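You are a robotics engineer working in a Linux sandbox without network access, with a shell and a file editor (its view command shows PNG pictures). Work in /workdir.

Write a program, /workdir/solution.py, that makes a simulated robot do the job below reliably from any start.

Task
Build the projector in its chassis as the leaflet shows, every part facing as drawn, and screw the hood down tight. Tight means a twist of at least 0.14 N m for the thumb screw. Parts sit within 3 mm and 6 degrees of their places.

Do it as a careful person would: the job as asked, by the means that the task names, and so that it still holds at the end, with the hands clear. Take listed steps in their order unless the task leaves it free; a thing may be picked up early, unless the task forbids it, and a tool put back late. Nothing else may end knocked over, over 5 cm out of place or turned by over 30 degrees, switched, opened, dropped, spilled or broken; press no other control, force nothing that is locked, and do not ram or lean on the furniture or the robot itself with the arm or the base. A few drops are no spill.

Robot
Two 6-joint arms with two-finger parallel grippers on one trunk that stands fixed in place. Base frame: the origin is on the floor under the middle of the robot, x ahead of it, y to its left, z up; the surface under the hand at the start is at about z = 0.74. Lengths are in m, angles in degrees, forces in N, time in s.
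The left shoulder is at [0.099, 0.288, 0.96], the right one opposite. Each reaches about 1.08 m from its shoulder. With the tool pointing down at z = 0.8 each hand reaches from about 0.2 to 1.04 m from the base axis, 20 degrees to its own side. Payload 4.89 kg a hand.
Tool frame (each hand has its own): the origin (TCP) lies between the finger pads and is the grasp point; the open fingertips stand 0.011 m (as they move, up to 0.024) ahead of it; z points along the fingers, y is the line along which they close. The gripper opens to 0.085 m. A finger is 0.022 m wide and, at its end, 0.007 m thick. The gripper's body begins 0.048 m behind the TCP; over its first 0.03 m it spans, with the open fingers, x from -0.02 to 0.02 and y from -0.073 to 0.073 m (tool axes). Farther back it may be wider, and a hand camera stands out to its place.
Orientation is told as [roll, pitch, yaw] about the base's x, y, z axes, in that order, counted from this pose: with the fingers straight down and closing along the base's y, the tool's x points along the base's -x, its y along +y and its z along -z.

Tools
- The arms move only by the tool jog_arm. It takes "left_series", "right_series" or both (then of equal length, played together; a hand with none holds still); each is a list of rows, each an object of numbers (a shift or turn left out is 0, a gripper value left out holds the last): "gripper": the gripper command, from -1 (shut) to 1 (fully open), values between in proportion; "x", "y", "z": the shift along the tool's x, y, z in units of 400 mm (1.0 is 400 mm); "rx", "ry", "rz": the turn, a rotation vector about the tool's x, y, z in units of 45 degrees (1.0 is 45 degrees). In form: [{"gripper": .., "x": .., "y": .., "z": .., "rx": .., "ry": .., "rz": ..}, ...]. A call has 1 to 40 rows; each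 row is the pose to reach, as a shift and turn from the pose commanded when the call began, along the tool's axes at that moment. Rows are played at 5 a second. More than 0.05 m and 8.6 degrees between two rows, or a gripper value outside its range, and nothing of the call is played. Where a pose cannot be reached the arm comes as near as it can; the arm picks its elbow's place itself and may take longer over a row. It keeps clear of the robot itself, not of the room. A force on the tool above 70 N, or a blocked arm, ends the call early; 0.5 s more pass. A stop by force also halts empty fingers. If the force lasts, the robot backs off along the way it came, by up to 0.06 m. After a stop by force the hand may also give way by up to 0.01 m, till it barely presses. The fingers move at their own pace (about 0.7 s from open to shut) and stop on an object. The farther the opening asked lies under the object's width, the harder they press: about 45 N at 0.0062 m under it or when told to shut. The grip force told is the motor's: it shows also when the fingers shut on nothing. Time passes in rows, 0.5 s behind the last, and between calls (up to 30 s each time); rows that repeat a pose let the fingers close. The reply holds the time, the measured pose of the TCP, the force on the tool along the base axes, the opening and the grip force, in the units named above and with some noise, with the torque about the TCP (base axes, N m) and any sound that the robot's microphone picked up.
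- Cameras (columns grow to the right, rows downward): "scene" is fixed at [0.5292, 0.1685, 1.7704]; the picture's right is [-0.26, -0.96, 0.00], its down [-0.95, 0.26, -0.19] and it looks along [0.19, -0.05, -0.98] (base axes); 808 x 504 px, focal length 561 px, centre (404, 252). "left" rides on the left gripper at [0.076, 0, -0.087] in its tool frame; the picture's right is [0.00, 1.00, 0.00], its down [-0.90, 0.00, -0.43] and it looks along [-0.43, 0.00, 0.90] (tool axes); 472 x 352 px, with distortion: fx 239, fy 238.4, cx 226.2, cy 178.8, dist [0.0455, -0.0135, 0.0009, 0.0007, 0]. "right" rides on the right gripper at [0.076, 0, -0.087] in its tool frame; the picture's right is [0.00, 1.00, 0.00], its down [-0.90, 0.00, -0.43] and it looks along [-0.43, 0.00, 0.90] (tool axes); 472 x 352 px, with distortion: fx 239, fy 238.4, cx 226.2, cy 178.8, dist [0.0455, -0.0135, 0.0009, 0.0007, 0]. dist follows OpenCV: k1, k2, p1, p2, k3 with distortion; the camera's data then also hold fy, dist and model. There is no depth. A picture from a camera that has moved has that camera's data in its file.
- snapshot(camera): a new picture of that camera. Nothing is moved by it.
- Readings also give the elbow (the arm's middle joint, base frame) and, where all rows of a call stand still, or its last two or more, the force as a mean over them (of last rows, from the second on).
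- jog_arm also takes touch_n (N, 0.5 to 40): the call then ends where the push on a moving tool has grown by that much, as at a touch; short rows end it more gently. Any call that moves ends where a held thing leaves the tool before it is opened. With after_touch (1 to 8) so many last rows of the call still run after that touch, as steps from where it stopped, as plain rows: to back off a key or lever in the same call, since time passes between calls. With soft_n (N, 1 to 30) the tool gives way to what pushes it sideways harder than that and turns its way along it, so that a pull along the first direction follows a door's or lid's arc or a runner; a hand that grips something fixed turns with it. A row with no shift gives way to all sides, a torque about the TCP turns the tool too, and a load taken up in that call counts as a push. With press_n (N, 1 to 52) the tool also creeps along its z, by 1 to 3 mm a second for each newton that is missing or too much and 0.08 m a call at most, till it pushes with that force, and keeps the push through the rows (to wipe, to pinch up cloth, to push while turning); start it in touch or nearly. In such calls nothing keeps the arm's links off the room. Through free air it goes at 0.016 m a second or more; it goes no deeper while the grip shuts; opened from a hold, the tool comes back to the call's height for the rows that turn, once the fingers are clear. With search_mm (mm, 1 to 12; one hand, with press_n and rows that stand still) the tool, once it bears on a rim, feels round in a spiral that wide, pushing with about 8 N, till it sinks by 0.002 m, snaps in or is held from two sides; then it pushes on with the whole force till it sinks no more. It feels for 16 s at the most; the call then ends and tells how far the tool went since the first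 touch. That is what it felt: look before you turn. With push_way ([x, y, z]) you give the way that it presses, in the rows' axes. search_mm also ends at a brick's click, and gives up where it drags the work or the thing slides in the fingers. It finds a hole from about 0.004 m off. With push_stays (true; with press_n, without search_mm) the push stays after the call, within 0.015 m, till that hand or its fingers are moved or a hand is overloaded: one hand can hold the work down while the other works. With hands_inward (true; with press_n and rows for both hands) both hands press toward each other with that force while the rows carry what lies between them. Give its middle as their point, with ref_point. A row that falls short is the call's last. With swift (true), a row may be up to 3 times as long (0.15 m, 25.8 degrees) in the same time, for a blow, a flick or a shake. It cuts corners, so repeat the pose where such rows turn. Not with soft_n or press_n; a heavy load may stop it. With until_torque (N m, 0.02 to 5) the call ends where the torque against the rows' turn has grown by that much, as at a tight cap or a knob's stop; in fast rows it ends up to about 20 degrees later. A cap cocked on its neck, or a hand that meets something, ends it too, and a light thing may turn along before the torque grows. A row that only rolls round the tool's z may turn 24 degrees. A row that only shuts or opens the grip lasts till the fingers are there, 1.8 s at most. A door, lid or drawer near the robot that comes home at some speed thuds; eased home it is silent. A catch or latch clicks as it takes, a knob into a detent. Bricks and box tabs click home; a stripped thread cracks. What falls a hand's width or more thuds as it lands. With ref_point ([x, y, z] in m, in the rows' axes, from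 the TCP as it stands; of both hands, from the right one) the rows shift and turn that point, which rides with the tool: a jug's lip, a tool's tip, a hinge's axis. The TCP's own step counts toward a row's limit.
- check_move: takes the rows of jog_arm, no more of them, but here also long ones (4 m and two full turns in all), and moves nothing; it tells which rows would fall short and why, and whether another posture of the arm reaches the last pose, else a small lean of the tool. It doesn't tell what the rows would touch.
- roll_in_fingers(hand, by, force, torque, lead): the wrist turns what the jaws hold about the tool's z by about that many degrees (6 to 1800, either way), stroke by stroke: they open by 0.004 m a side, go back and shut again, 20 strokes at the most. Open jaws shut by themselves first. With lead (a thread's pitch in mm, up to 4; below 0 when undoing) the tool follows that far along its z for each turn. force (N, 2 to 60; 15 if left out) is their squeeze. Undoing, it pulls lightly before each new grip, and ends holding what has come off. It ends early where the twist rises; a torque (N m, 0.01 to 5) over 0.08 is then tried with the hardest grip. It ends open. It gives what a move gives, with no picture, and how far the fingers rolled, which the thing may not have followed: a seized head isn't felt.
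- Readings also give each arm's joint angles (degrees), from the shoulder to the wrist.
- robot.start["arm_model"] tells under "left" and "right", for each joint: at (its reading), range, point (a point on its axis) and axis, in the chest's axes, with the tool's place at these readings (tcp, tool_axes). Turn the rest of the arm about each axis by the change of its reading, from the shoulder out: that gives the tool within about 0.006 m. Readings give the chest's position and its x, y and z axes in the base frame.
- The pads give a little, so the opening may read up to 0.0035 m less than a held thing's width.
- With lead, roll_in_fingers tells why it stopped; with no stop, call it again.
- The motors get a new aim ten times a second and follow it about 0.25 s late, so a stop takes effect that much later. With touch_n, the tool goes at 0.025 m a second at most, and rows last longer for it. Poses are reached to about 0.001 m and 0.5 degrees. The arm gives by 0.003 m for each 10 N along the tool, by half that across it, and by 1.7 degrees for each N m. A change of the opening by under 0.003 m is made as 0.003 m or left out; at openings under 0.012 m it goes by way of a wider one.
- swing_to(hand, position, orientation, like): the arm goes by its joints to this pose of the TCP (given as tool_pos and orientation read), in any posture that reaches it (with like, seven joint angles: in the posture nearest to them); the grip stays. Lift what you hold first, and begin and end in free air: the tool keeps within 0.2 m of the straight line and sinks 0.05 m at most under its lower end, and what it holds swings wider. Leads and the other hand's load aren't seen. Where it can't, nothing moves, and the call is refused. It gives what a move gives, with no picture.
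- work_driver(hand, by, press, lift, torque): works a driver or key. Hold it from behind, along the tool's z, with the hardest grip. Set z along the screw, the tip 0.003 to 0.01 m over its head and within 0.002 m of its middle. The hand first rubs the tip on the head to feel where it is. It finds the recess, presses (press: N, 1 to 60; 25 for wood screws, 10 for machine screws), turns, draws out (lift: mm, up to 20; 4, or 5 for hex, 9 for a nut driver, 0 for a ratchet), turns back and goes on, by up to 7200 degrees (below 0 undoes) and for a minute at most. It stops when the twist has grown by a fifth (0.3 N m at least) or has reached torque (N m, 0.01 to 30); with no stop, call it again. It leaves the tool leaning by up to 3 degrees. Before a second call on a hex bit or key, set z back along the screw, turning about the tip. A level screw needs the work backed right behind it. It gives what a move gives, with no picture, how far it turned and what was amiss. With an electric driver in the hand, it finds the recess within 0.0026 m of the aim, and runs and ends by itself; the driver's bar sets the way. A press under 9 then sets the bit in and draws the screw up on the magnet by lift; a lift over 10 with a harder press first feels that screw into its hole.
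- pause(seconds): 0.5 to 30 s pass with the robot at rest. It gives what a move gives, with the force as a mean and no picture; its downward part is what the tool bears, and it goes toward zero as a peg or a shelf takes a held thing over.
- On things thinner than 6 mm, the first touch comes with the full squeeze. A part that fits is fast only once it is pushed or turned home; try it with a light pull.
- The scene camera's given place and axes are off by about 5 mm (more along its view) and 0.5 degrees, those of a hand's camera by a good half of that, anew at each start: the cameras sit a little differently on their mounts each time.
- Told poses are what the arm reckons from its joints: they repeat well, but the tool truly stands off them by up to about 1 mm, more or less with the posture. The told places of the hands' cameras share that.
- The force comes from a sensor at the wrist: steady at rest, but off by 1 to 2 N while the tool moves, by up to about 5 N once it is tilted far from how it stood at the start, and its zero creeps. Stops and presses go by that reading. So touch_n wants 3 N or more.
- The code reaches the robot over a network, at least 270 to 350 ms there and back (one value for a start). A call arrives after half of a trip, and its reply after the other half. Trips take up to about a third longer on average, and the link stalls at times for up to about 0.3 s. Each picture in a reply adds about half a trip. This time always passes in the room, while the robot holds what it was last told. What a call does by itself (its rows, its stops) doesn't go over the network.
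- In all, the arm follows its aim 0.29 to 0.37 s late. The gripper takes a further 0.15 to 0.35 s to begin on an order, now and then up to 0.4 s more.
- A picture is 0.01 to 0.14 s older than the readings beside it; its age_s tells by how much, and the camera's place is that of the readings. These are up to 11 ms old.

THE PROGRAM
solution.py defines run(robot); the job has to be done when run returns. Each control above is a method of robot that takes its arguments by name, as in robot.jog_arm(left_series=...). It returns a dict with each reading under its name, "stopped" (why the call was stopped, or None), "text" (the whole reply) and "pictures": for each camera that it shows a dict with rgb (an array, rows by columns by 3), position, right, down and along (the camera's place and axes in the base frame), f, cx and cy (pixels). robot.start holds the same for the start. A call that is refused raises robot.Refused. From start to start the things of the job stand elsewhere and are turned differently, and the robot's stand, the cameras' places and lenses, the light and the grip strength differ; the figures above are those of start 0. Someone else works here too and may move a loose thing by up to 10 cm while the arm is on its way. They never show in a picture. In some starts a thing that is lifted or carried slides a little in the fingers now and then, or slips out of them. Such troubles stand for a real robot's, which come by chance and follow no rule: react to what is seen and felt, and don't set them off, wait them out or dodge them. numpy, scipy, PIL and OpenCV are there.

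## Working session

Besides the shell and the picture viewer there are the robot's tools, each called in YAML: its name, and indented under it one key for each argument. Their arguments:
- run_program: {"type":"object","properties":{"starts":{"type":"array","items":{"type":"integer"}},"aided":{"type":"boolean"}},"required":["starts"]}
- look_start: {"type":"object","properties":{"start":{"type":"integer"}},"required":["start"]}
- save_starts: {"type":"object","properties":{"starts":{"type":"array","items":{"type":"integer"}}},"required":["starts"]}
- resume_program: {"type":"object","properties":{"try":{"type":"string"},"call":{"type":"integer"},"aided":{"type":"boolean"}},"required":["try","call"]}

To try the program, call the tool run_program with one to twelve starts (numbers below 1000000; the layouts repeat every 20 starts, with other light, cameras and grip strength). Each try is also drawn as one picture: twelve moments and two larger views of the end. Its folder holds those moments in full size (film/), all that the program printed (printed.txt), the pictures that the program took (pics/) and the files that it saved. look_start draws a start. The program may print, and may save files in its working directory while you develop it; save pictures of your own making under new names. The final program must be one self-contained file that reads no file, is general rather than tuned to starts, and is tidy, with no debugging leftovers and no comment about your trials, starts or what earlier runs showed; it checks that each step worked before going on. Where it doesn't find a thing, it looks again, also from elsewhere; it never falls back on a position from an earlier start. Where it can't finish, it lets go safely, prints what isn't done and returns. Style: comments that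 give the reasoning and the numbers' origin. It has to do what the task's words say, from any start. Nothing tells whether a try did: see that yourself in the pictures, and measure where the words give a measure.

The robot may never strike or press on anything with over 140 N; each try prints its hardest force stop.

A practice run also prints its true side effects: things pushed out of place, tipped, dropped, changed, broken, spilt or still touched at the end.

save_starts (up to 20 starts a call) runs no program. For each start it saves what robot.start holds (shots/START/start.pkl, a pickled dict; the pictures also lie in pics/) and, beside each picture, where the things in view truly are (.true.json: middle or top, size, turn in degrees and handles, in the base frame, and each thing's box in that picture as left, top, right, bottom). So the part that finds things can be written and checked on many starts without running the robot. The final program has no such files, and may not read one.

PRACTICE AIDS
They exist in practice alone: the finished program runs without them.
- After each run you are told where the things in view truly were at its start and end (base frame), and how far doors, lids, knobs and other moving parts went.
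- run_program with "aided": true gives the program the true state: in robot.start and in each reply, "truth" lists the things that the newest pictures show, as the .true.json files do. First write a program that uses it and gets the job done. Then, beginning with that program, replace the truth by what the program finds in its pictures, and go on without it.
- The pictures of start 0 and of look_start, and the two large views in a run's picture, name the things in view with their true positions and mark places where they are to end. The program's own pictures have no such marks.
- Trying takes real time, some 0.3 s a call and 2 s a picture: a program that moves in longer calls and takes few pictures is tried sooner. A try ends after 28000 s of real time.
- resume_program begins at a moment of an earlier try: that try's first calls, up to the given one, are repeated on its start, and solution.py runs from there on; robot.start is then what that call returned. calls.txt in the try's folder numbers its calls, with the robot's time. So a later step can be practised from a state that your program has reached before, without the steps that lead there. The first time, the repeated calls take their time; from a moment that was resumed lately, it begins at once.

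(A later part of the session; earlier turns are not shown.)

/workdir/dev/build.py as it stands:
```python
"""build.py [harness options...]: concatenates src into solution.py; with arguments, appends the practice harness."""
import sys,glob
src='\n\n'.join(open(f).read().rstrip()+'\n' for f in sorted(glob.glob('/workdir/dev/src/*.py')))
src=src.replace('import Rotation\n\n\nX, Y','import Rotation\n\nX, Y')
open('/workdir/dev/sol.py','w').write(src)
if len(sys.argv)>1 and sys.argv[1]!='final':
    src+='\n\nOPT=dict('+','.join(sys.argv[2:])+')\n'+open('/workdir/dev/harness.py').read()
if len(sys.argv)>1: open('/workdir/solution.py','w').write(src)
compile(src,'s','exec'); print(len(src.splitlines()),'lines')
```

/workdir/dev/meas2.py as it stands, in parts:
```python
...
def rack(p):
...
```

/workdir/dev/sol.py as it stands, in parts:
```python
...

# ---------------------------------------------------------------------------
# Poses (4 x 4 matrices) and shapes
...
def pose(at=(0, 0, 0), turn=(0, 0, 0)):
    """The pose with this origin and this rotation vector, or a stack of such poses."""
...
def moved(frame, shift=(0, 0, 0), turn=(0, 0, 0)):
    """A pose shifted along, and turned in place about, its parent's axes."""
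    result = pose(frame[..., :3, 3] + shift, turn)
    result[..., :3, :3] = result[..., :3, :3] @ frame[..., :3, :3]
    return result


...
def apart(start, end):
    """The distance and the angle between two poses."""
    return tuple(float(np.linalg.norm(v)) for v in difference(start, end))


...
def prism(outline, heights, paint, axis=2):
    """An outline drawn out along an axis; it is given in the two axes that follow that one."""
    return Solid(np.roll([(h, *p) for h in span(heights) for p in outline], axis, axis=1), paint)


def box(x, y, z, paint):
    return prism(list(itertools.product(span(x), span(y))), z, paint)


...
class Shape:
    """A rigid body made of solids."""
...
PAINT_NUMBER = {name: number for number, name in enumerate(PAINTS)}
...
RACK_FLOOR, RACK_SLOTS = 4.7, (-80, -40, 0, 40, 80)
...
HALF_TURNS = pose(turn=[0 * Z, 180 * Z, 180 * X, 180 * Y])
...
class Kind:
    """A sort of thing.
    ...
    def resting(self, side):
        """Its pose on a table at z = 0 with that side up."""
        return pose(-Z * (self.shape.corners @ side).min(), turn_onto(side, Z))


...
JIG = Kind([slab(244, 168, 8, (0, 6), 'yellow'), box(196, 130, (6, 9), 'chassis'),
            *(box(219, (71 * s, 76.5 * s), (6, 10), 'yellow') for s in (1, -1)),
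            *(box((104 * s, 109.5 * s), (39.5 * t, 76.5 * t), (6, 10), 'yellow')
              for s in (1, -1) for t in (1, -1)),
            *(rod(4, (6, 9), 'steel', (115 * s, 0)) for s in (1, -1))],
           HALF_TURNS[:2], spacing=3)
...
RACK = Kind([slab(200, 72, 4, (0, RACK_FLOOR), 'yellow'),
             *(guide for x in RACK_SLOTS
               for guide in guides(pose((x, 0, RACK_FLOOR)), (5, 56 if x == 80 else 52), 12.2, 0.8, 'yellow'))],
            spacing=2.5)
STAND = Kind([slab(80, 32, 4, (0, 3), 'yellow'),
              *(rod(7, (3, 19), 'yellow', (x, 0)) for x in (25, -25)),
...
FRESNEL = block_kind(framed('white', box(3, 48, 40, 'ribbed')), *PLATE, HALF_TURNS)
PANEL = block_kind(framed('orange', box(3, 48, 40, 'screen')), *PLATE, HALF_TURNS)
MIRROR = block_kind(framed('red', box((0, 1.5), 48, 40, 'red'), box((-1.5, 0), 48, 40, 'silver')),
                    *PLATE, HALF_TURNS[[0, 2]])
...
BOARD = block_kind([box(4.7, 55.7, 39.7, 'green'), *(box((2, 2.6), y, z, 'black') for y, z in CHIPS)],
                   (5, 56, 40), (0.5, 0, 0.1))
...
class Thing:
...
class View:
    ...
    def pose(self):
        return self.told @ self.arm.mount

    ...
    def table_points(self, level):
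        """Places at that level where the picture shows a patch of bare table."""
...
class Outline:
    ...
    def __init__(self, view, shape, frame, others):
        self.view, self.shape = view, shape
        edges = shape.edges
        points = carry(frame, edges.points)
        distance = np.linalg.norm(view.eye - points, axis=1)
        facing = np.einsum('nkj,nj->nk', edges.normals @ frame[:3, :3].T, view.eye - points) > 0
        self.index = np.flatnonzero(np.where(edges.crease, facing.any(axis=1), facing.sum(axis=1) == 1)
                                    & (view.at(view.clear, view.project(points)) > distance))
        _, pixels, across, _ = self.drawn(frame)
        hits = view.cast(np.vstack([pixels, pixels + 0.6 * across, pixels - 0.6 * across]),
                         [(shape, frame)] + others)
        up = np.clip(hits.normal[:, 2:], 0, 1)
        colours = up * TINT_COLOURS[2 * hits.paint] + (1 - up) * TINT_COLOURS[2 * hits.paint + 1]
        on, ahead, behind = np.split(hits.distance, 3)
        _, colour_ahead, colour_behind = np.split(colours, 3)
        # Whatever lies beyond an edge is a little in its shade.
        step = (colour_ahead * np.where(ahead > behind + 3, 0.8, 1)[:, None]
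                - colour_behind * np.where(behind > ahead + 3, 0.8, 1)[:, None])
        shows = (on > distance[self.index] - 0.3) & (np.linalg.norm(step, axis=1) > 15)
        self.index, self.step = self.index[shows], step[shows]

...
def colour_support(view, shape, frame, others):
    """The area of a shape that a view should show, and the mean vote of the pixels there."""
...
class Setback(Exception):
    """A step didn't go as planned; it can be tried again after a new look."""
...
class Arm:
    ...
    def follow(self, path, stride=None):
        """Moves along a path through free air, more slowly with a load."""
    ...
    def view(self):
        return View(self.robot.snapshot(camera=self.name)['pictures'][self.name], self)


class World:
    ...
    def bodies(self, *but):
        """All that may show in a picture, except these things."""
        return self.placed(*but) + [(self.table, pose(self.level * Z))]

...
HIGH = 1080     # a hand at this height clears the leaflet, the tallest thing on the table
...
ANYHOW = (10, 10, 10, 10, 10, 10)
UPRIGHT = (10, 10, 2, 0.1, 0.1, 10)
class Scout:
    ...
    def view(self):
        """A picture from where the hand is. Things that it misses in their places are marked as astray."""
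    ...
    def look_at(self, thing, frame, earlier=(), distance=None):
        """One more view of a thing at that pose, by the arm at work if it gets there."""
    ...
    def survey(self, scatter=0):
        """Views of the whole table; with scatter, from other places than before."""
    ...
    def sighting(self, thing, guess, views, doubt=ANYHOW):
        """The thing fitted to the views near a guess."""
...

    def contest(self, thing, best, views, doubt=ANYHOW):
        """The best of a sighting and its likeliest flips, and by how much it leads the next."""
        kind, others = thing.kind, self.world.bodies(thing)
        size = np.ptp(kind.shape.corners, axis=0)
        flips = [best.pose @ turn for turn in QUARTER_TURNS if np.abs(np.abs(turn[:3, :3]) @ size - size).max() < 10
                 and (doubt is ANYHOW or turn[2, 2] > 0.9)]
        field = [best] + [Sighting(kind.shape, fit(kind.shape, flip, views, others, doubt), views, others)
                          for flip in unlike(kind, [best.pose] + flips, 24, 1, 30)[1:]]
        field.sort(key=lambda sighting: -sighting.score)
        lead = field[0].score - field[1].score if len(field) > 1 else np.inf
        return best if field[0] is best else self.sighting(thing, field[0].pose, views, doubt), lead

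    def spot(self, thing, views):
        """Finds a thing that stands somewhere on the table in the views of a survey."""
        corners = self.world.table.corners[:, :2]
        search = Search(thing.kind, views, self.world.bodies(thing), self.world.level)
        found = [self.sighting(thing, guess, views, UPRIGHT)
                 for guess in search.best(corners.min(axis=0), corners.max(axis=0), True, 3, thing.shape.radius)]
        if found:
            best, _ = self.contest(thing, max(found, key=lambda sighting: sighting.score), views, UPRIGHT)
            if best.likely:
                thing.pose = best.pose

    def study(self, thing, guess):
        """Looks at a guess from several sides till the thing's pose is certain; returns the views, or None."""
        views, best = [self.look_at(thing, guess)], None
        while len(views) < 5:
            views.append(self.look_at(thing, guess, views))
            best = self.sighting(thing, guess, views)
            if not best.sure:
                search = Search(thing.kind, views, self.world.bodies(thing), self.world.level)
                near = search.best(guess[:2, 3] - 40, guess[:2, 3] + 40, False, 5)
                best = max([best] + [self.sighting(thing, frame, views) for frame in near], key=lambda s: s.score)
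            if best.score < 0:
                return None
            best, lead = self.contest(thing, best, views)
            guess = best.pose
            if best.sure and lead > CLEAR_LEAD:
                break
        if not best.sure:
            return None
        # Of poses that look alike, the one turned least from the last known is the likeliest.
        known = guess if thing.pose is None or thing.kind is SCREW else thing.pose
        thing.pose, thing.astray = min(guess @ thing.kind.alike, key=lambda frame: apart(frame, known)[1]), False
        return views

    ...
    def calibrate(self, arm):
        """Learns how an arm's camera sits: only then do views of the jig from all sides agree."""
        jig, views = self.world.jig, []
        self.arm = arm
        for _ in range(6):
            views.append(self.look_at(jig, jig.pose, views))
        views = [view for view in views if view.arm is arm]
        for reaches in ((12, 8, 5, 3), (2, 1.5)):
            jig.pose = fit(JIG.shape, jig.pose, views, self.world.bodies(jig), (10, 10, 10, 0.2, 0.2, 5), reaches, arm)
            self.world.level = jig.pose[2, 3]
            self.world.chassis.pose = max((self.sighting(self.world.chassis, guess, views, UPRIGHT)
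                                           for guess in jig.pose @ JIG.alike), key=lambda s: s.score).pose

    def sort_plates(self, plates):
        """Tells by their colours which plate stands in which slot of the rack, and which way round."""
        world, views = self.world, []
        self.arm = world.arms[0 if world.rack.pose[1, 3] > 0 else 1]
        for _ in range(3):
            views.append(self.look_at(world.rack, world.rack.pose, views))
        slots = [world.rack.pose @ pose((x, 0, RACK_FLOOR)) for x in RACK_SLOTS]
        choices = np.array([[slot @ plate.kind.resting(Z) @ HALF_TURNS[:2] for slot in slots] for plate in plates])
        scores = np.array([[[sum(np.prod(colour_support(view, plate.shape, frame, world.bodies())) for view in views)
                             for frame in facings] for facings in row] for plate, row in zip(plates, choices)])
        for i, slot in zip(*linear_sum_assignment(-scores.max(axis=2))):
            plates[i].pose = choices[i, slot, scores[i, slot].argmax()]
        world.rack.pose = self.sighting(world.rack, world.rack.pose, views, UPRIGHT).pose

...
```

View /workdir/dev/out/m.png

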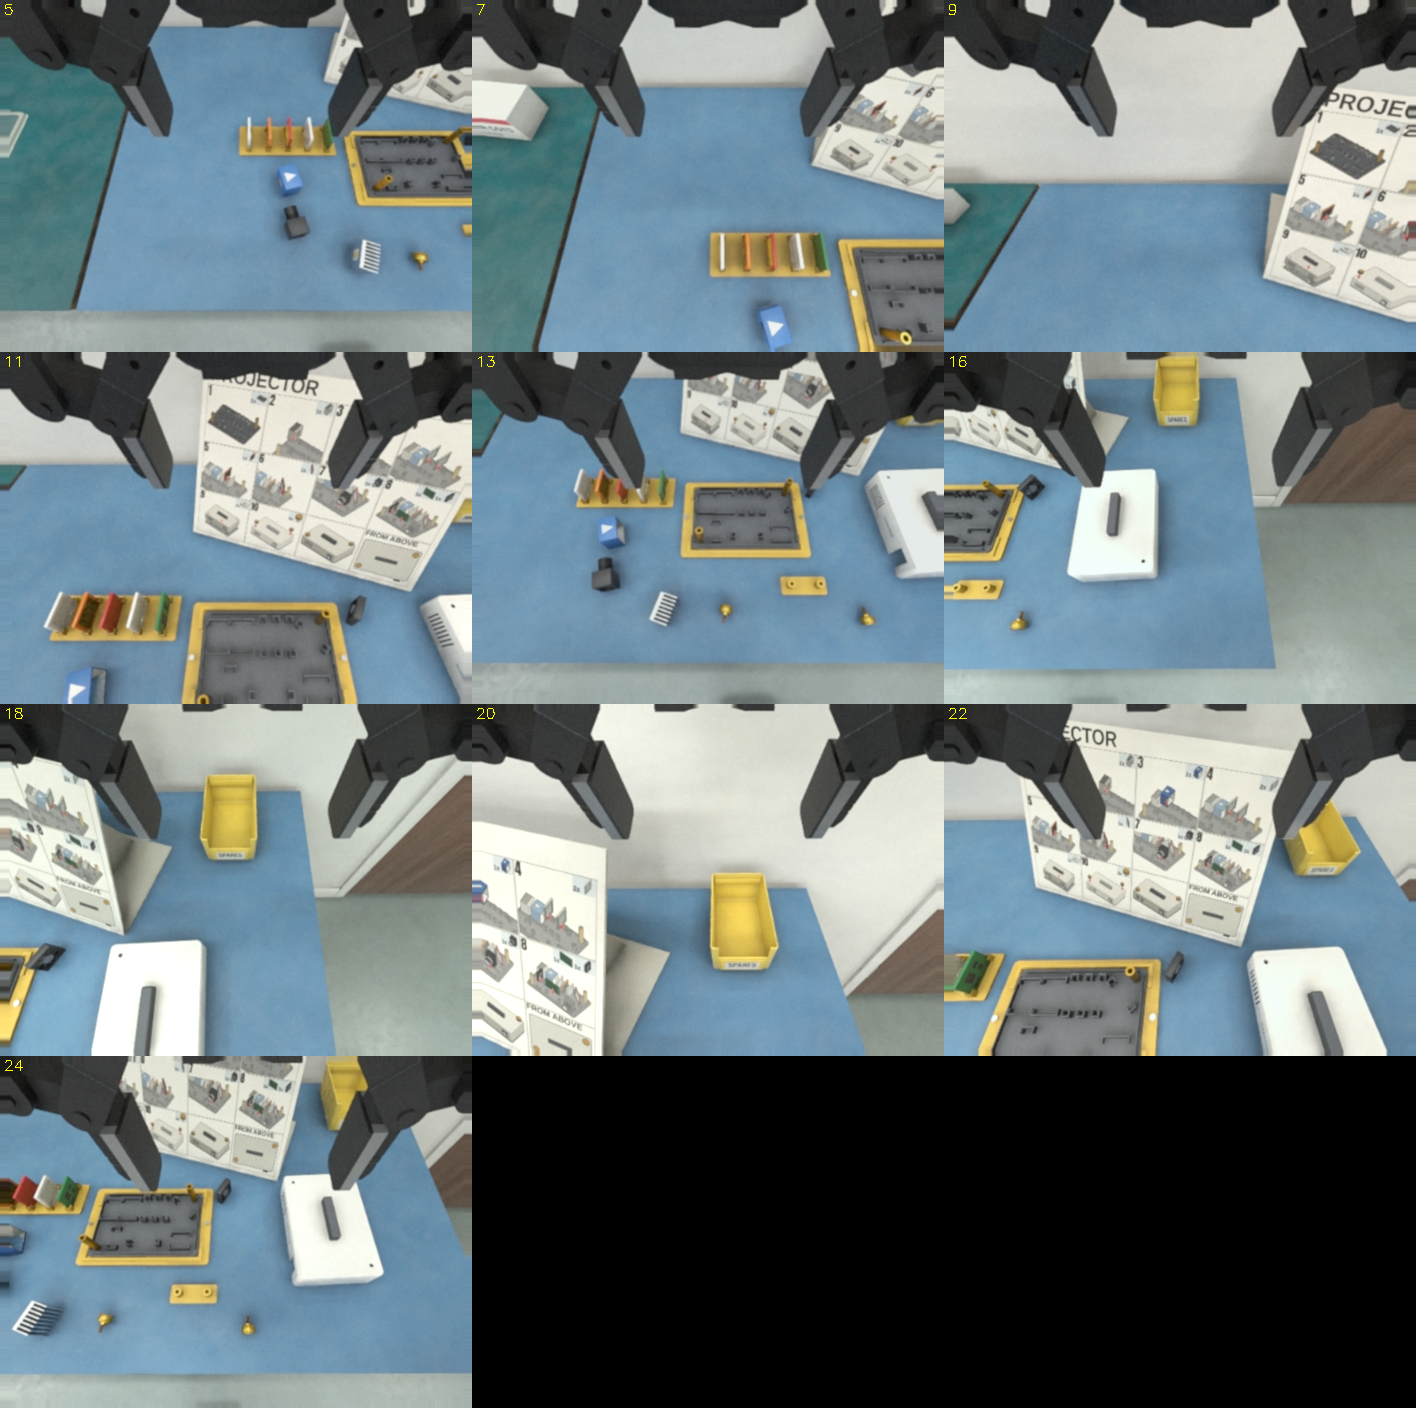

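```bash
cd /workdir && cat > dev/ed.py <<'EOF'
"""from ed import sub: exact, unique replacement in dev/src."""
import glob
def sub(old,new,files=None):
    hits=[f for f in sorted(glob.glob(files or '/workdir/dev/src/*.py')) if old in open(f).read()]
    assert len(hits)==1 and open(hits[0]).read().count(old)==1,(hits,old[:80])
    s=open(hits[0]).read().replace(old,new); open(hits[0],'w').write(s)
def between(a,b,new,files=None):
    hits=[f for f in sorted(glob.glob(files or '/workdir/dev/src/*.py')) if a in open(f).read()]
    assert len(hits)==1 and open(hits[0]).read().count(a)==1,(hits,a[:80])
    s=open(hits[0]).read(); i=s.index(a); j=s.index(b,i+1) if b else len(s); open(hits[0],'w').write(s[:i]+new+s[j:])
H='/workdir/dev/harness.py'
EOF
cd dev && python - <<'EOF'
from ed import *
sub("""STAND = Kind(""","""# The rack as it is first met, with plates in it that have yet to be told apart.
FULL_RACK = Kind(RACK.shape.solids + [box((x - 2.5, x + 2.5), 52, (RACK_FLOOR, 48), 'unknown') for x in RACK_SLOTS],
                 HALF_TURNS[:2], spacing=2.5)
STAND = Kind(""")
sub("""        shows = (on > distance[self.index] - 0.3) & (np.linalg.norm(step, axis=1) > 15)
""","""        known = (hits.paint != PAINT_NUMBER['unknown']).reshape(3, -1).all(axis=0)
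        shows = known & (on > distance[self.index] - 0.3) & (np.linalg.norm(step, axis=1) > 15)
""")
between("    def sort_plates(self","# ------",'''    def sort_plates(self, rack):
        """Tells by their colours which plate stands in which slot of the full rack, and which way round."""
        world, views = self.world, []
        self.arm = world.arms[0 if rack.pose[1, 3] > 0 else 1]
        for _ in range(3):
            views.append(self.look_at(rack, rack.pose, views))
        world.rack.pose = self.sighting(rack, rack.pose, views, UPRIGHT).pose
        plates = [part for part in world.parts if part.kind in (FRESNEL, PANEL, MIRROR, BOARD)]
        slots = [world.rack.pose @ pose((x, 0, RACK_FLOOR)) for x in RACK_SLOTS]
        choices = np.array([[slot @ plate.kind.resting(Z) @ HALF_TURNS[:2] for slot in slots] for plate in plates])
        scores = np.array([[[sum(np.prod(colour_support(view, plate.shape, frame, world.bodies())) for view in views)
                             for frame in facings] for facings in row] for plate, row in zip(plates, choices)])
        for i, slot in zip(*linear_sum_assignment(-scores.max(axis=2))):
            plates[i].pose = choices[i, slot, scores[i, slot].argmax()]
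        world.rack.pose = self.best_of(world.rack, world.rack.pose @ FULL_RACK.alike, views, UPRIGHT).pose

    def spot_all(self, things, views):
        """Finds these things in the views of a survey, and surveys again from elsewhere for those still missing."""
        for again in (False, True, True):
            if again:
                views += self.survey(40)
            for thing in things:
                if thing.pose is None:
                    self.spot(thing, views)
            missing = [thing.name for thing in things if thing.pose is None and thing is not self.world.bin]
            if not missing:
                return
        raise Setback(f'the {missing[0]} is nowhere to be seen')

    def take_stock(self):
        """Finds the table and everything on it."""
        world = self.world
        for arm in world.arms:
            arm.follow([moved(arm.pose, (HIGH - arm.pose[2, 3]) * Z)])
        views = self.survey()
        points = np.vstack([view.table_points(world.level) for view in views])[:, :2].astype('f4')
        world.table = Shape([prism(cv2.boxPoints(cv2.minAreaRect(points)), (-30, 0), 'table')])
        # The hands go lower only when the tall things are known. Of two things
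        # in one colour the larger comes first, lest the smaller be seen in it.
        self.spot_all([world.leaflet, world.hood, world.jig, world.bin], views)
        world.chassis.pose = world.jig.pose
        for arm in reversed(world.arms):
            self.calibrate(arm)
        full_rack = Thing('rack', FULL_RACK)
        self.spot_all([full_rack], views)
        self.sort_plates(full_rack)
        self.spot_all([world.stand, *world.loose], views)


''')
sub('''    def contest(self''','''    def best_of(self, thing, guesses, views, doubt=ANYHOW):
        return max((self.sighting(thing, guess, views, doubt) for guess in guesses), key=lambda sighting: sighting.score)

    def contest(self''')
between("        found = [self.sighting(thing, guess, views, UPRIGHT)","            if best.likely","""        guesses = search.best(corners.min(axis=0), corners.max(axis=0), True, 3, thing.shape.radius)
        if guesses:
            best, _ = self.contest(thing, self.best_of(thing, guesses, views, UPRIGHT), views, UPRIGHT)
""")
sub("""best = max([best] + [self.sighting(thing, frame, views) for frame in near], key=lambda s: s.score)""","best = self.best_of(thing, [best.pose] + near, views)")
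between("            self.world.chassis.pose = max(","    def sort_plates","""            self.world.chassis.pose = self.best_of(self.world.chassis, jig.pose @ JIG.alike, views, UPRIGHT).pose

""")
EOF
cd .. && python dev/build.py dev stock_only=1
```

```text
1692 lines
```

run_program:
  starts: [0,4,19]
  aided: true

```text
start 0: the program ran to its end; ended at 216 s after 99 calls; force stops 0; side effects: none; picture: runs/011_start0/film.png
truly, at the start (base frame, m): finned lamp block middle [0.961, 0.376, 0.761], turned -176.0 degrees; blue light funnel middle [0.695, 0.247, 0.761], turned -15.0 degrees; fresnel lens middle [0.89, 0.395, 0.767], turned -90.0 degrees; picture panel middle [0.89, 0.355, 0.767], turned -90.0 degrees; fresnel lens middle [0.89, 0.275, 0.767], turned -90.0 degrees; fold mirror middle [0.89, 0.315, 0.767], turned -90.0 degrees; lens unit middle [0.653, 0.133, 0.76], turned -25.0 degrees; cooling fan middle [0.742, -0.078, 0.76], turned 175.0 degrees; driver board middle [0.89, 0.235, 0.765], turned -90.0 degrees; projector hood middle [0.753, -0.225, 0.774], turned -17.0 degrees; thumb screw middle [0.622, 0.029, 0.751], turned -15.0 degrees; thumb screw middle [0.821, -0.084, 0.751], turned 81.0 degrees; projector chassis middle [0.83, 0.07, 0.772], turned -90.0 degrees
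truly, at the end (base frame, m): finned lamp block middle [0.961, 0.376, 0.761], turned -176.0 degrees; blue light funnel middle [0.695, 0.247, 0.761], turned -15.0 degrees; fresnel lens middle [0.89, 0.395, 0.767], turned -90.0 degrees; picture panel middle [0.89, 0.355, 0.767], turned -90.0 degrees; fresnel lens middle [0.89, 0.275, 0.767], turned -90.0 degrees; fold mirror middle [0.89, 0.315, 0.767], turned -90.0 degrees; lens unit middle [0.653, 0.133, 0.76], turned -25.0 degrees; cooling fan middle [0.742, -0.078, 0.76], turned 175.0 degrees; driver board middle [0.89, 0.235, 0.765], turned -90.0 degrees; projector hood middle [0.753, -0.225, 0.774], turned -17.0 degrees; thumb screw middle [0.622, 0.029, 0.751], turned -15.0 degrees; thumb screw middle [0.821, -0.084, 0.751], turned 81.0 degrees
CRASH e 1457, in take_stock
    self.spot_all([world.stand, *world.loose], views)
    ~~~~~~~~~~~~~^^^^^^^^^^^^^^^^^^^^^^^^^^^^^^^^^^^^
  File "solution.py", line 1438, in spot_all
    raise Setback(f'the {missing[0]} is nowhere to be seen')
<run_path>.Setback: the first thumb screw is nowhere to be seen

start 4: the program ran to its end; ended at 242 s after 102 calls; force stops 0; side effects: none; picture: runs/011_start4/film.png
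truly, at the start (base frame, m): finned lamp block middle [0.503, 0.207, 0.761], turned 71.0 degrees; blue light funnel middle [0.639, 0.321, 0.761], turned -75.0 degrees; fresnel lens middle [0.74, 0.395, 0.767], turned -90.0 degrees; picture panel middle [0.74, 0.355, 0.767], turned -90.0 degrees; fresnel lens middle [0.74, 0.275, 0.767], turned -90.0 degrees; fold mirror middle [0.74, 0.315, 0.767], turned -90.0 degrees; lens unit middle [0.562, 0.317, 0.76], turned 103.0 degrees; cooling fan middle [0.746, -0.076, 0.76], turned 61.0 degrees; driver board middle [0.74, 0.235, 0.765], turned -90.0 degrees; projector hood middle [0.662, -0.268, 0.774], turned -177.0 degrees; thumb screw middle [0.494, -0.124, 0.751], turned 6.0 degrees; thumb screw middle [0.496, 0.111, 0.751], turned 167.0 degrees; projector chassis middle [0.68, 0.07, 0.772], turned -90.0 degrees; projector leaflet middle [0.939, -0.017, 0.873], turned -108.0 degrees
truly, at the end (base frame, m): finned lamp block middle [0.503, 0.207, 0.761], turned 71.0 degrees; blue light funnel middle [0.639, 0.321, 0.761], turned -75.0 degrees; fresnel lens middle [0.74, 0.395, 0.767], turned -90.0 degrees; picture panel middle [0.74, 0.355, 0.767], turned -90.0 degrees; fresnel lens middle [0.74, 0.275, 0.767], turned -90.0 degrees; fold mirror middle [0.74, 0.315, 0.767], turned -90.0 degrees; lens unit middle [0.562, 0.317, 0.76], turned 103.0 degrees; cooling fan middle [0.746, -0.076, 0.76], turned 61.0 degrees; driver board middle [0.74, 0.235, 0.765], turned -90.0 degrees; projector hood middle [0.662, -0.268, 0.774], turned -177.0 degrees; thumb screw middle [0.494, -0.124, 0.751], turned 6.0 degrees; thumb screw middle [0.496, 0.111, 0.751], turned 167.0 degrees; projector chassis middle [0.68,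 0.07, 0.772], turned -90.0 degrees
CRASH tion.py", line 1457, in take_stock
    self.spot_all([world.stand, *world.loose], views)
    ~~~~~~~~~~~~~^^^^^^^^^^^^^^^^^^^^^^^^^^^^^^^^^^^^
  File "solution.py", line 1438, in spot_all
    raise Setback(f'the {missing[0]} is nowhere to be seen')
<run_path>.Setback: the lamp is nowhere to be seen

start 19: the program ran to its end; ended at 132 s after 57 calls; force stops 0; side effects: none; picture: runs/011_start19/film.png
truly, at the start (base frame, m): finned lamp block middle [0.601, 0.181, 0.761], turned 70.0 degrees; blue light funnel middle [0.972, 0.254, 0.761], turned 35.0 degrees; fresnel lens middle [0.84, 0.295, 0.767], turned -90.0 degrees; picture panel middle [0.84, 0.255, 0.767], turned -90.0 degrees; fresnel lens middle [0.84, 0.175, 0.767], turned -90.0 degrees; fold mirror middle [0.84, 0.215, 0.767], turned -90.0 degrees; lens unit middle [0.776, 0.38, 0.76], turned -124.0 degrees; cooling fan middle [0.808, -0.213, 0.76], turned -146.0 degrees; driver board middle [0.84, 0.135, 0.765], turned -90.0 degrees; projector hood middle [0.655, -0.375, 0.774], turned -67.0 degrees; thumb screw middle [0.896, -0.281, 0.751], turned -146.0 degrees; thumb screw middle [0.64, 0.091, 0.751], turned -96.0 degrees; projector chassis middle [0.78, -0.03, 0.772], turned -90.0 degrees
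truly, at the end (base frame, m): finned lamp block middle [0.601, 0.181, 0.761], turned 70.0 degrees; blue light funnel middle [0.972, 0.254, 0.761], turned 35.0 degrees; fresnel lens middle [0.84, 0.295, 0.767], turned -90.0 degrees; picture panel middle [0.84, 0.255, 0.767], turned -90.0 degrees; fresnel lens middle [0.84, 0.175, 0.767], turned -90.0 degrees; fold mirror middle [0.84, 0.215, 0.767], turned -90.0 degrees; lens unit middle [0.776, 0.38, 0.76], turned -124.0 degrees; cooling fan middle [0.808, -0.213, 0.76], turned -146.0 degrees; driver board middle [0.84, 0.135, 0.765], turned -90.0 degrees; projector hood middle [0.655, -0.375, 0.774], turned -67.0 degrees; thumb screw middle [0.896, -0.281, 0.751], turned -146.0 degrees; thumb screw middle [0.64, 0.091, 0.751], turned -96.0 degrees; projector chassis middle [0.78, -0.03, 0.772], turned -90.0 degrees; projector leaflet middle [1.058, -0.087, 0.873], turned -88.0 degrees
```

```bash
cd /workdir; for d in runs/011_*; do echo $d; grep -v "^\[.*\]     " $d/log.txt | cut -c1-210; done
```

```text
runs/011_start0
[ 24    38s c   2]   seen leaflet 10 r (1102.7 77.5 740.5|0.0 0.0 -104.8) score 380799 votes 0.95 share 0.74 worst 0.56 lead 61828   ERR(2.6 2.5 -0.5 yaw 0 tilt 0/0)
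[ 24    38s c   4]   seen hood 10 r (755.5 -224.0 767.2|0.0 -0.0 -17.1) score 174237 votes 0.98 share 0.83 worst 0.52 lead 3894 FLIP  ERR(2.5 1.0 2.1 yaw -0 tilt 0/0)
[ 24    38s c   6]   seen jig 10 r (830.1 70.7 743.0|-0.1 -0.0 -89.4) score 175636 votes 0.72 share 0.56 worst 0.38 lead inf  UNSURE 
[ 24    38s c   7]   seen bin 10 r (1192.7 -372.6 739.2|-0.0 0.0 -0.6) score 27664 votes 0.86 share 0.33 worst 0.19 lead 2293 FLIP UNSURE 
[ 36    65s c  12] calibrated right mount (-0.0 -2.7 0.4|0.1 -0.1 -0.0) jig (829.9 70.2 739.7|-0.0 0.1 -89.9) chassis (829.9 70.2 740.1|0.0 0.0 -89.9) ERR(-0.1 0.2 0.1 yaw 0 tilt 0/0)
[ 50   103s c  16] calibrated left mount (-1.4 -0.7 -1.5|-0.2 0.5 -0.7) jig (829.8 68.9 740.7|-0.1 0.1 -89.0) chassis (829.9 68.9 741.0|-0.0 0.1 -89.0) ERR(-0.1 -1.1 1.0 yaw 1 tilt 0/0)
[ 50   103s c  18]   seen rack 10 r (890.1 318.2 739.8|0.0 0.0 -89.2) score 22367 votes 0.23 share 0.58 worst 0.49 lead inf  UNSURE 
[ 56   120s c  21]   seen stand 10 r (694.2 -29.7 740.8|0.0 0.0 -90.4) score 13921 votes 0.54 share 0.69 worst 0.16 lead inf  UNSURE 
[ 56   120s c  23]   seen lamp 10 r (958.7 382.1 761.6|0.0 0.0 -174.0) score 9614 votes 0.47 share 0.67 worst 0.53 lead 6515   ERR(-2.4 6.1 0.6 yaw 2 tilt 0/0)
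[ 56   120s c  25]   seen funnel 10 r (693.8 247.2 761.5|0.0 -0.0 -14.9) score 6755 votes 0.33 share 0.65 worst 0.34 lead 4289  UNSURE ERR(-1.2 0.2 0.6 yaw 0 tilt 0/0)
[ 56   120s c  26]   seen lens unit 10 r (657.7 144.5 760.2|-0.0 0.0 -24.9) score 9098 votes 0.57 share 0.63 worst 0.31 lead 4632  UNSURE ERR(-0.4 0.5 0.2 yaw 0 tilt 0/0)
[ 56   120s c  28]   seen fan 10 r (740.7 -77.8 761.5|0.0 -0.0 -4.9) score 6643 votes 0.51 share 0.76 worst 0.26 lead inf  UNSURE ERR(-1.3 0.2 1.5 yaw -180 tilt 0/0)
[ 56   120s c  30]   seen first thumb screw 10 r (1142.9 -407.6 751.2|108.1 -32.8 108.1) score -55 votes 0.66 share 0.28 worst 0.17 lead inf  UNSURE ERR(315.2 -319.1 0.2 yaw -115 tilt 90/90)
[ 56   120s c  31]   seen second thumb screw 10 r (1142.3 -408.5 751.3|106.7 -34.6 106.7) score 45 votes 0.65 share 0.30 worst 0.18 lead inf  UNSURE ERR(314.8 -319.7 0.3 yaw -119 tilt 90/90)
[ 58   139s c  32]   ASTRAY picture panel [ 7.4124e+02 -2.4000e-01] ERR(-0.7 -1.2 0.8 yaw 1 tilt 0/0)
[ 58   139s c  32]   ASTRAY mirror [ 8.8071e+02 -5.4000e-01] ERR(0.0 -1.2 0.8 yaw 1 tilt 0/0)
[ 58   139s c  32]   ASTRAY board [ 1.12114e+03 -3.30000e-01] ERR(1.6 -1.3 0.8 yaw 1 tilt 0/0)
[ 60   142s c  32]   ASTRAY fan [ 1.05505e+03 -4.10000e-01] ERR(-1.3 0.2 1.5 yaw -180 tilt 0/0)
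[ 66   150s c  32]   ASTRAY lamp [ 1.25351e+03 -2.20000e-01] ERR(-2.4 6.1 0.6 yaw 2 tilt 0/0)
[ 66   150s c  32]   ASTRAY first fresnel lens [ 9.254e+02 -3.900e-01] ERR(0.8 -1.2 0.8 yaw 1 tilt 0/0)
[ 66   150s c  32]   ASTRAY second fresnel lens [454.03  -0.67] ERR(-1.5 -1.2 0.8 yaw -179 tilt 0/0)
[ 77   169s c  36]   seen first thumb screw 20 r (1140.4 -410.1 750.9|105.8 -35.8 105.8) score -83 votes 0.60 share 0.30 worst 0.17 lead inf  UNSURE ERR(313.0 -321.2 -0.1 yaw -117 tilt 90/90)
[ 77   169s c  39]   seen second thumb screw 20 r (1139.9 -409.5 751.0|109.5 -30.9 109.5) score 30 votes 0.60 share 0.31 worst 0.20 lead inf  UNSURE ERR(312.0 -321.3 -0.0 yaw -153 tilt 90/90)
[ 99   215s c  44]   seen first thumb screw 30 r (1140.1 -410.2 750.9|106.8 -34.5 106.8) score 45 votes 0.60 share 0.30 worst 0.18 lead inf  UNSURE ERR(312.5 -321.4 -0.1 yaw -125 tilt 90/90)
[ 99   215s c  49]   seen second thumb screw 30 r (1140.4 -410.4 750.9|104.8 -37.0 104.8) score 121 votes 0.60 share 0.31 worst 0.16 lead inf  UNSURE ERR(313.0 -321.3 -0.1 yaw -117 tilt 90/90)
[ 99   215s c  49] CRASH Traceback (most recent call last):
  File "solution.py", line 1689, in run
    try: _run(Recorder(robot))
         ~~~~^^^^^^^^^^^^^^^^^
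  File "solution.py", line 1594, in run
    Builder(robot).build()
    ~~~~~~~~~~~~~~~~~~~~^^
  File "solution.py", line 1585, in build
    self.scout.take_stock()
    ~~~~~~~~~~~~~~~~~~~~~^^
  File "solution.py", line 1641, in g
    pre=fmt(*a,**k); next(pre); r=f(*a,**k)
                                  ~^^^^^^^^
  File "solution.py", line 1457, in take_stock
    self.spot_all([world.stand, *world.loose], views)
    ~~~~~~~~~~~~~^^^^^^^^^^^^^^^^^^^^^^^^^^^^^^^^^^^^
  File "solution.py", line 1438, in spot_all
    raise Setback(f'the {missing[0]} is nowhere to be seen')
<run_path>.Setback: the first thumb screw is nowhere to be seen

[ 99   215s c  49] END pics 45
runs/011_start19
[ 24    41s c   2]   seen leaflet 10 r (1069.6 -85.9 741.0|-0.1 -0.0 -88.1) score 409761 votes 0.95 share 0.74 worst 0.23 lead 68609  UNSURE ERR(11.6 1.2 -0.0 yaw -0 tilt 0/0)
[ 24    41s c   4]   seen hood 10 r (656.6 -375.3 760.4|0.0 0.0 -66.7) score 109924 votes 0.99 share 0.94 worst 0.92 lead 2603   ERR(1.6 -0.3 -4.7 yaw 0 tilt 0/0)
[ 24    41s c   5]   seen jig 10 r (783.2 -27.5 731.7|-0.0 -0.0 -90.0) score 168641 votes 0.85 share 0.68 worst 0.54 lead inf   
[ 24    41s c   6]   seen bin 10 r (1104.4 -467.6 742.5|0.0 0.0 0.8) score 35306 votes 0.73 share 0.57 worst 0.52 lead 3252  UNSURE 
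[ 37    75s c  11] calibrated right mount (0.8 -1.2 -5.2|-0.1 -0.2 0.3) jig (779.2 -29.9 739.4|-0.2 0.1 -90.3) chassis (779.2 -29.9 739.9|-0.1 0.0 -90.3) ERR(-0.8 0.1 -0.1 yaw -0 tilt 0/0)
[ 51   114s c  16] calibrated left mount (-2.1 0.9 -2.5|0.2 -0.4 0.1) jig (780.4 -29.2 739.1|0.0 0.2 -90.2) chassis (780.4 -29.2 739.6|0.0 0.1 -90.1) ERR(0.4 0.7 -0.4 yaw -0 tilt 0/0)
[ 51   114s c  17]   seen rack 10 r (840.0 215.6 739.0|0.0 -0.0 89.9) score 39104 votes 0.23 share 0.79 worst 0.76 lead inf   
[ 57   132s c  20]   seen stand 10 r (644.6 -129.2 739.2|0.0 -0.0 -90.2) score 20221 votes 0.62 share 0.92 worst 0.76 lead inf   
[ 57   132s c  22]   seen lamp 10 r (600.8 181.4 758.9|-0.0 -0.0 70.6) score 11541 votes 0.47 share 0.90 worst 0.88 lead 4650   ERR(-0.2 0.5 -2.1 yaw 1 tilt 0/0)
[ 57   132s c  24]   seen funnel 10 r (972.1 255.1 759.5|-0.0 0.0 35.5) score 16578 votes 0.62 share 0.93 worst 0.89 lead 11073   ERR(0.1 1.1 -1.3 yaw 1 tilt 0/0)
[ 57   132s c  25]   seen lens unit 10 r (785.6 374.2 760.2|-0.0 -0.0 -124.6) score 9034 votes 0.65 share 0.86 worst 0.59 lead 4829   ERR(-0.4 1.1 0.2 yaw -1 tilt 0/0)
[ 57   132s c  27]   seen fan 10 r (807.9 -213.3 758.5|-0.0 -0.0 -145.7) score 7902 votes 0.63 share 0.90 worst 0.89 lead inf   ERR(-0.1 -0.3 -1.5 yaw 0 tilt 0/0)
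[ 57   132s c  29]   seen first thumb screw 10 r (639.7 100.5 750.0|-71.8 -67.6 -71.8) score 3298 votes 0.18 share 0.86 worst 0.74 lead inf   ERR(-0.8 1.4 -1.0 yaw -177 tilt 90/90)
[ 57   132s c  30]   seen second thumb screw 10 r (901.9 -277.3 749.7|-109.7 -30.5 -109.7) score 3252 votes 0.19 share 0.83 worst 0.79 lead inf   ERR(-1.0 -0.5 -1.3 yaw 154 tilt 90/90)
[ 57   132s c  30] stock level 739.1 table [[524.0, -627.0], [1217.0, -629.0], [1222.0, 588.0], [528.0, 591.0]]
[ 57   132s c  30] END pics 25
runs/011_start4
[ 24    42s c   2]   seen leaflet 10 r (937.5 -16.6 746.3|-0.2 -0.4 -108.7) score 421054 votes 0.94 share 0.62 worst 0.21 lead 96420  UNSURE ERR(-1.6 1.2 5.3 yaw -1 tilt 0/0)
[ 24    42s c   4]   seen hood 10 r (661.6 -268.2 767.0|0.0 -0.1 -177.3) score 128791 votes 0.97 share 0.75 worst 0.38 lead 2077  UNSURE ERR(-0.4 -0.1 1.9 yaw -0 tilt 0/0)
[ 24    42s c   5]   seen jig 10 r (684.4 70.2 738.6|0.0 -0.0 -90.1) score 167227 votes 0.74 share 0.54 worst 0.44 lead inf  UNSURE 
[ 24    42s c   6]   seen bin 10 r (1018.0 -367.4 745.3|0.0 0.0 2.3) score 42353 votes 0.86 share 0.36 worst 0.20 lead 2489  UNSURE 
[ 37    75s c  11] calibrated right mount (-1.3 0.2 0.9|-0.2 0.4 0.1) jig (680.4 70.3 741.2|0.3 -0.0 -89.7) chassis (680.5 70.4 741.4|0.2 0.0 -89.8) ERR(0.5 0.3 1.4 yaw 0 tilt 0/0)
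[ 52   120s c  16] calibrated left mount (2.7 0.9 -8.5|0.3 -0.1 -0.2) jig (679.7 69.8 740.9|0.2 -0.1 -89.9) chassis (679.8 69.9 741.2|0.1 -0.0 -89.9) ERR(-0.3 -0.1 1.2 yaw 0 tilt 0/0)
[ 52   120s c  18]   seen rack 10 r (739.6 315.0 743.0|-0.0 0.0 90.0) score 28429 votes 0.19 share 0.73 worst 0.65 lead inf   
[ 59   144s c  20]   seen stand 10 r (544.6 -29.7 743.6|0.0 0.0 -89.9) score 10429 votes 0.54 share 0.97 worst 0.96 lead inf   
[ 59   144s c  23]   seen lamp 10 r (1063.8 -535.6 762.0|-0.0 0.0 86.7) score 1107 votes 0.53 share 0.26 worst 0.12 lead 2863  UNSURE ERR(560.8 -742.5 1.0 yaw 16 tilt 0/0)
[ 59   144s c  24]   seen funnel 10 r (1137.6 484.3 761.8|0.0 0.0 -173.6) score 1493 votes 0.31 share 0.33 worst 0.29 lead 5314  UNSURE ERR(498.6 163.3 0.9 yaw -99 tilt 0/0)
[ 59   144s c  26]   seen lens unit 10 r (550.1 314.5 762.0|-0.0 -0.0 103.6) score 4634 votes 0.66 share 0.96 worst 0.95 lead 3195   ERR(-0.1 0.4 2.0 yaw 1 tilt 0/0)
[ 59   144s c  27]   seen fan 10 r (745.7 -75.1 763.2|0.0 0.0 -119.4) score 9716 votes 0.62 share 0.93 worst 0.91 lead inf   ERR(-0.3 0.9 3.2 yaw 180 tilt 0/0)
[ 59   144s c  29]   seen first thumb screw 10 r (486.5 -124.2 752.4|6.2 -89.8 6.2) score 1487 votes 0.16 share 0.82 worst 0.78 lead inf   ERR(0.5 0.9 1.4 yaw -180 tilt 90/90)
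[ 59   144s c  31]   seen second thumb screw 10 r (503.8 108.5 753.1|120.1 -14.3 120.1) score 1509 votes 0.11 share 0.81 worst 0.80 lead inf   ERR(-0.0 -0.6 2.1 yaw 165 tilt 90/90)
[ 61   160s c  31]   ASTRAY mirror [ 7.6732e+02 -4.0000e-01] ERR(-0.3 -0.1 0.9 yaw 0 tilt 0/0)
[ 63   164s c  31]   ASTRAY board [ 9.3266e+02 -1.3000e-01] ERR(-0.1 -0.2 0.9 yaw 0 tilt 0/0)
[ 80   194s c  35]   seen lamp 20 r (1067.4 -535.8 761.6|-0.0 0.0 86.4) score 2806 votes 0.53 share 0.24 worst 0.05 lead 3730  UNSURE ERR(564.4 -742.7 0.6 yaw 15 tilt 0/0)
[ 80   194s c  38]   seen funnel 20 r (1071.1 -548.1 761.6|-0.0 0.0 144.2) score 1472 votes 0.38 share 0.18 worst 0.09 lead 9227  UNSURE ERR(432.1 -869.1 0.7 yaw -141 tilt 0/0)
[ 94   228s c  39]   ASTRAY second thumb screw [ 3.131e+02 -1.400e-01] ERR(-0.0 -0.6 2.1 yaw 165 tilt 90/90)
[102   241s c  45]   seen lamp 30 r (956.7 -536.2 761.0|-0.0 0.0 91.1) score -1453 votes 0.50 share 0.18 worst 0.14 lead 8258  UNSURE ERR(453.7 -743.1 -0.0 yaw 20 tilt 0/0)
[102   241s c  49]   seen funnel 30 r (638.8 321.0 762.7|0.0 0.0 -75.3) score 19418 votes 0.19 share 0.85 worst 0.80 lead 14119   ERR(-0.2 0.0 1.8 yaw -0 tilt 0/0)
[102   241s c  49] CRASH Traceback (most recent call last):
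  File "solution.py", line 1689, in run
    try: _run(Recorder(robot))
         ~~~~^^^^^^^^^^^^^^^^^
  File "solution.py", line 1594, in run
    Builder(robot).build()
    ~~~~~~~~~~~~~~~~~~~~^^
  File "solution.py", line 1585, in build
    self.scout.take_stock()
    ~~~~~~~~~~~~~~~~~~~~~^^
  File "solution.py", line 1641, in g
    pre=fmt(*a,**k); next(pre); r=f(*a,**k)
                                  ~^^^^^^^^
  File "solution.py", line 1457, in take_stock
    self.spot_all([world.stand, *world.loose], views)
    ~~~~~~~~~~~~~^^^^^^^^^^^^^^^^^^^^^^^^^^^^^^^^^^^^
  File "solution.py", line 1438, in spot_all
    raise Setback(f'the {missing[0]} is nowhere to be seen')
<run_path>.Setback: the lamp is nowhere to be seen

[102   241s c  49] END pics 45
```

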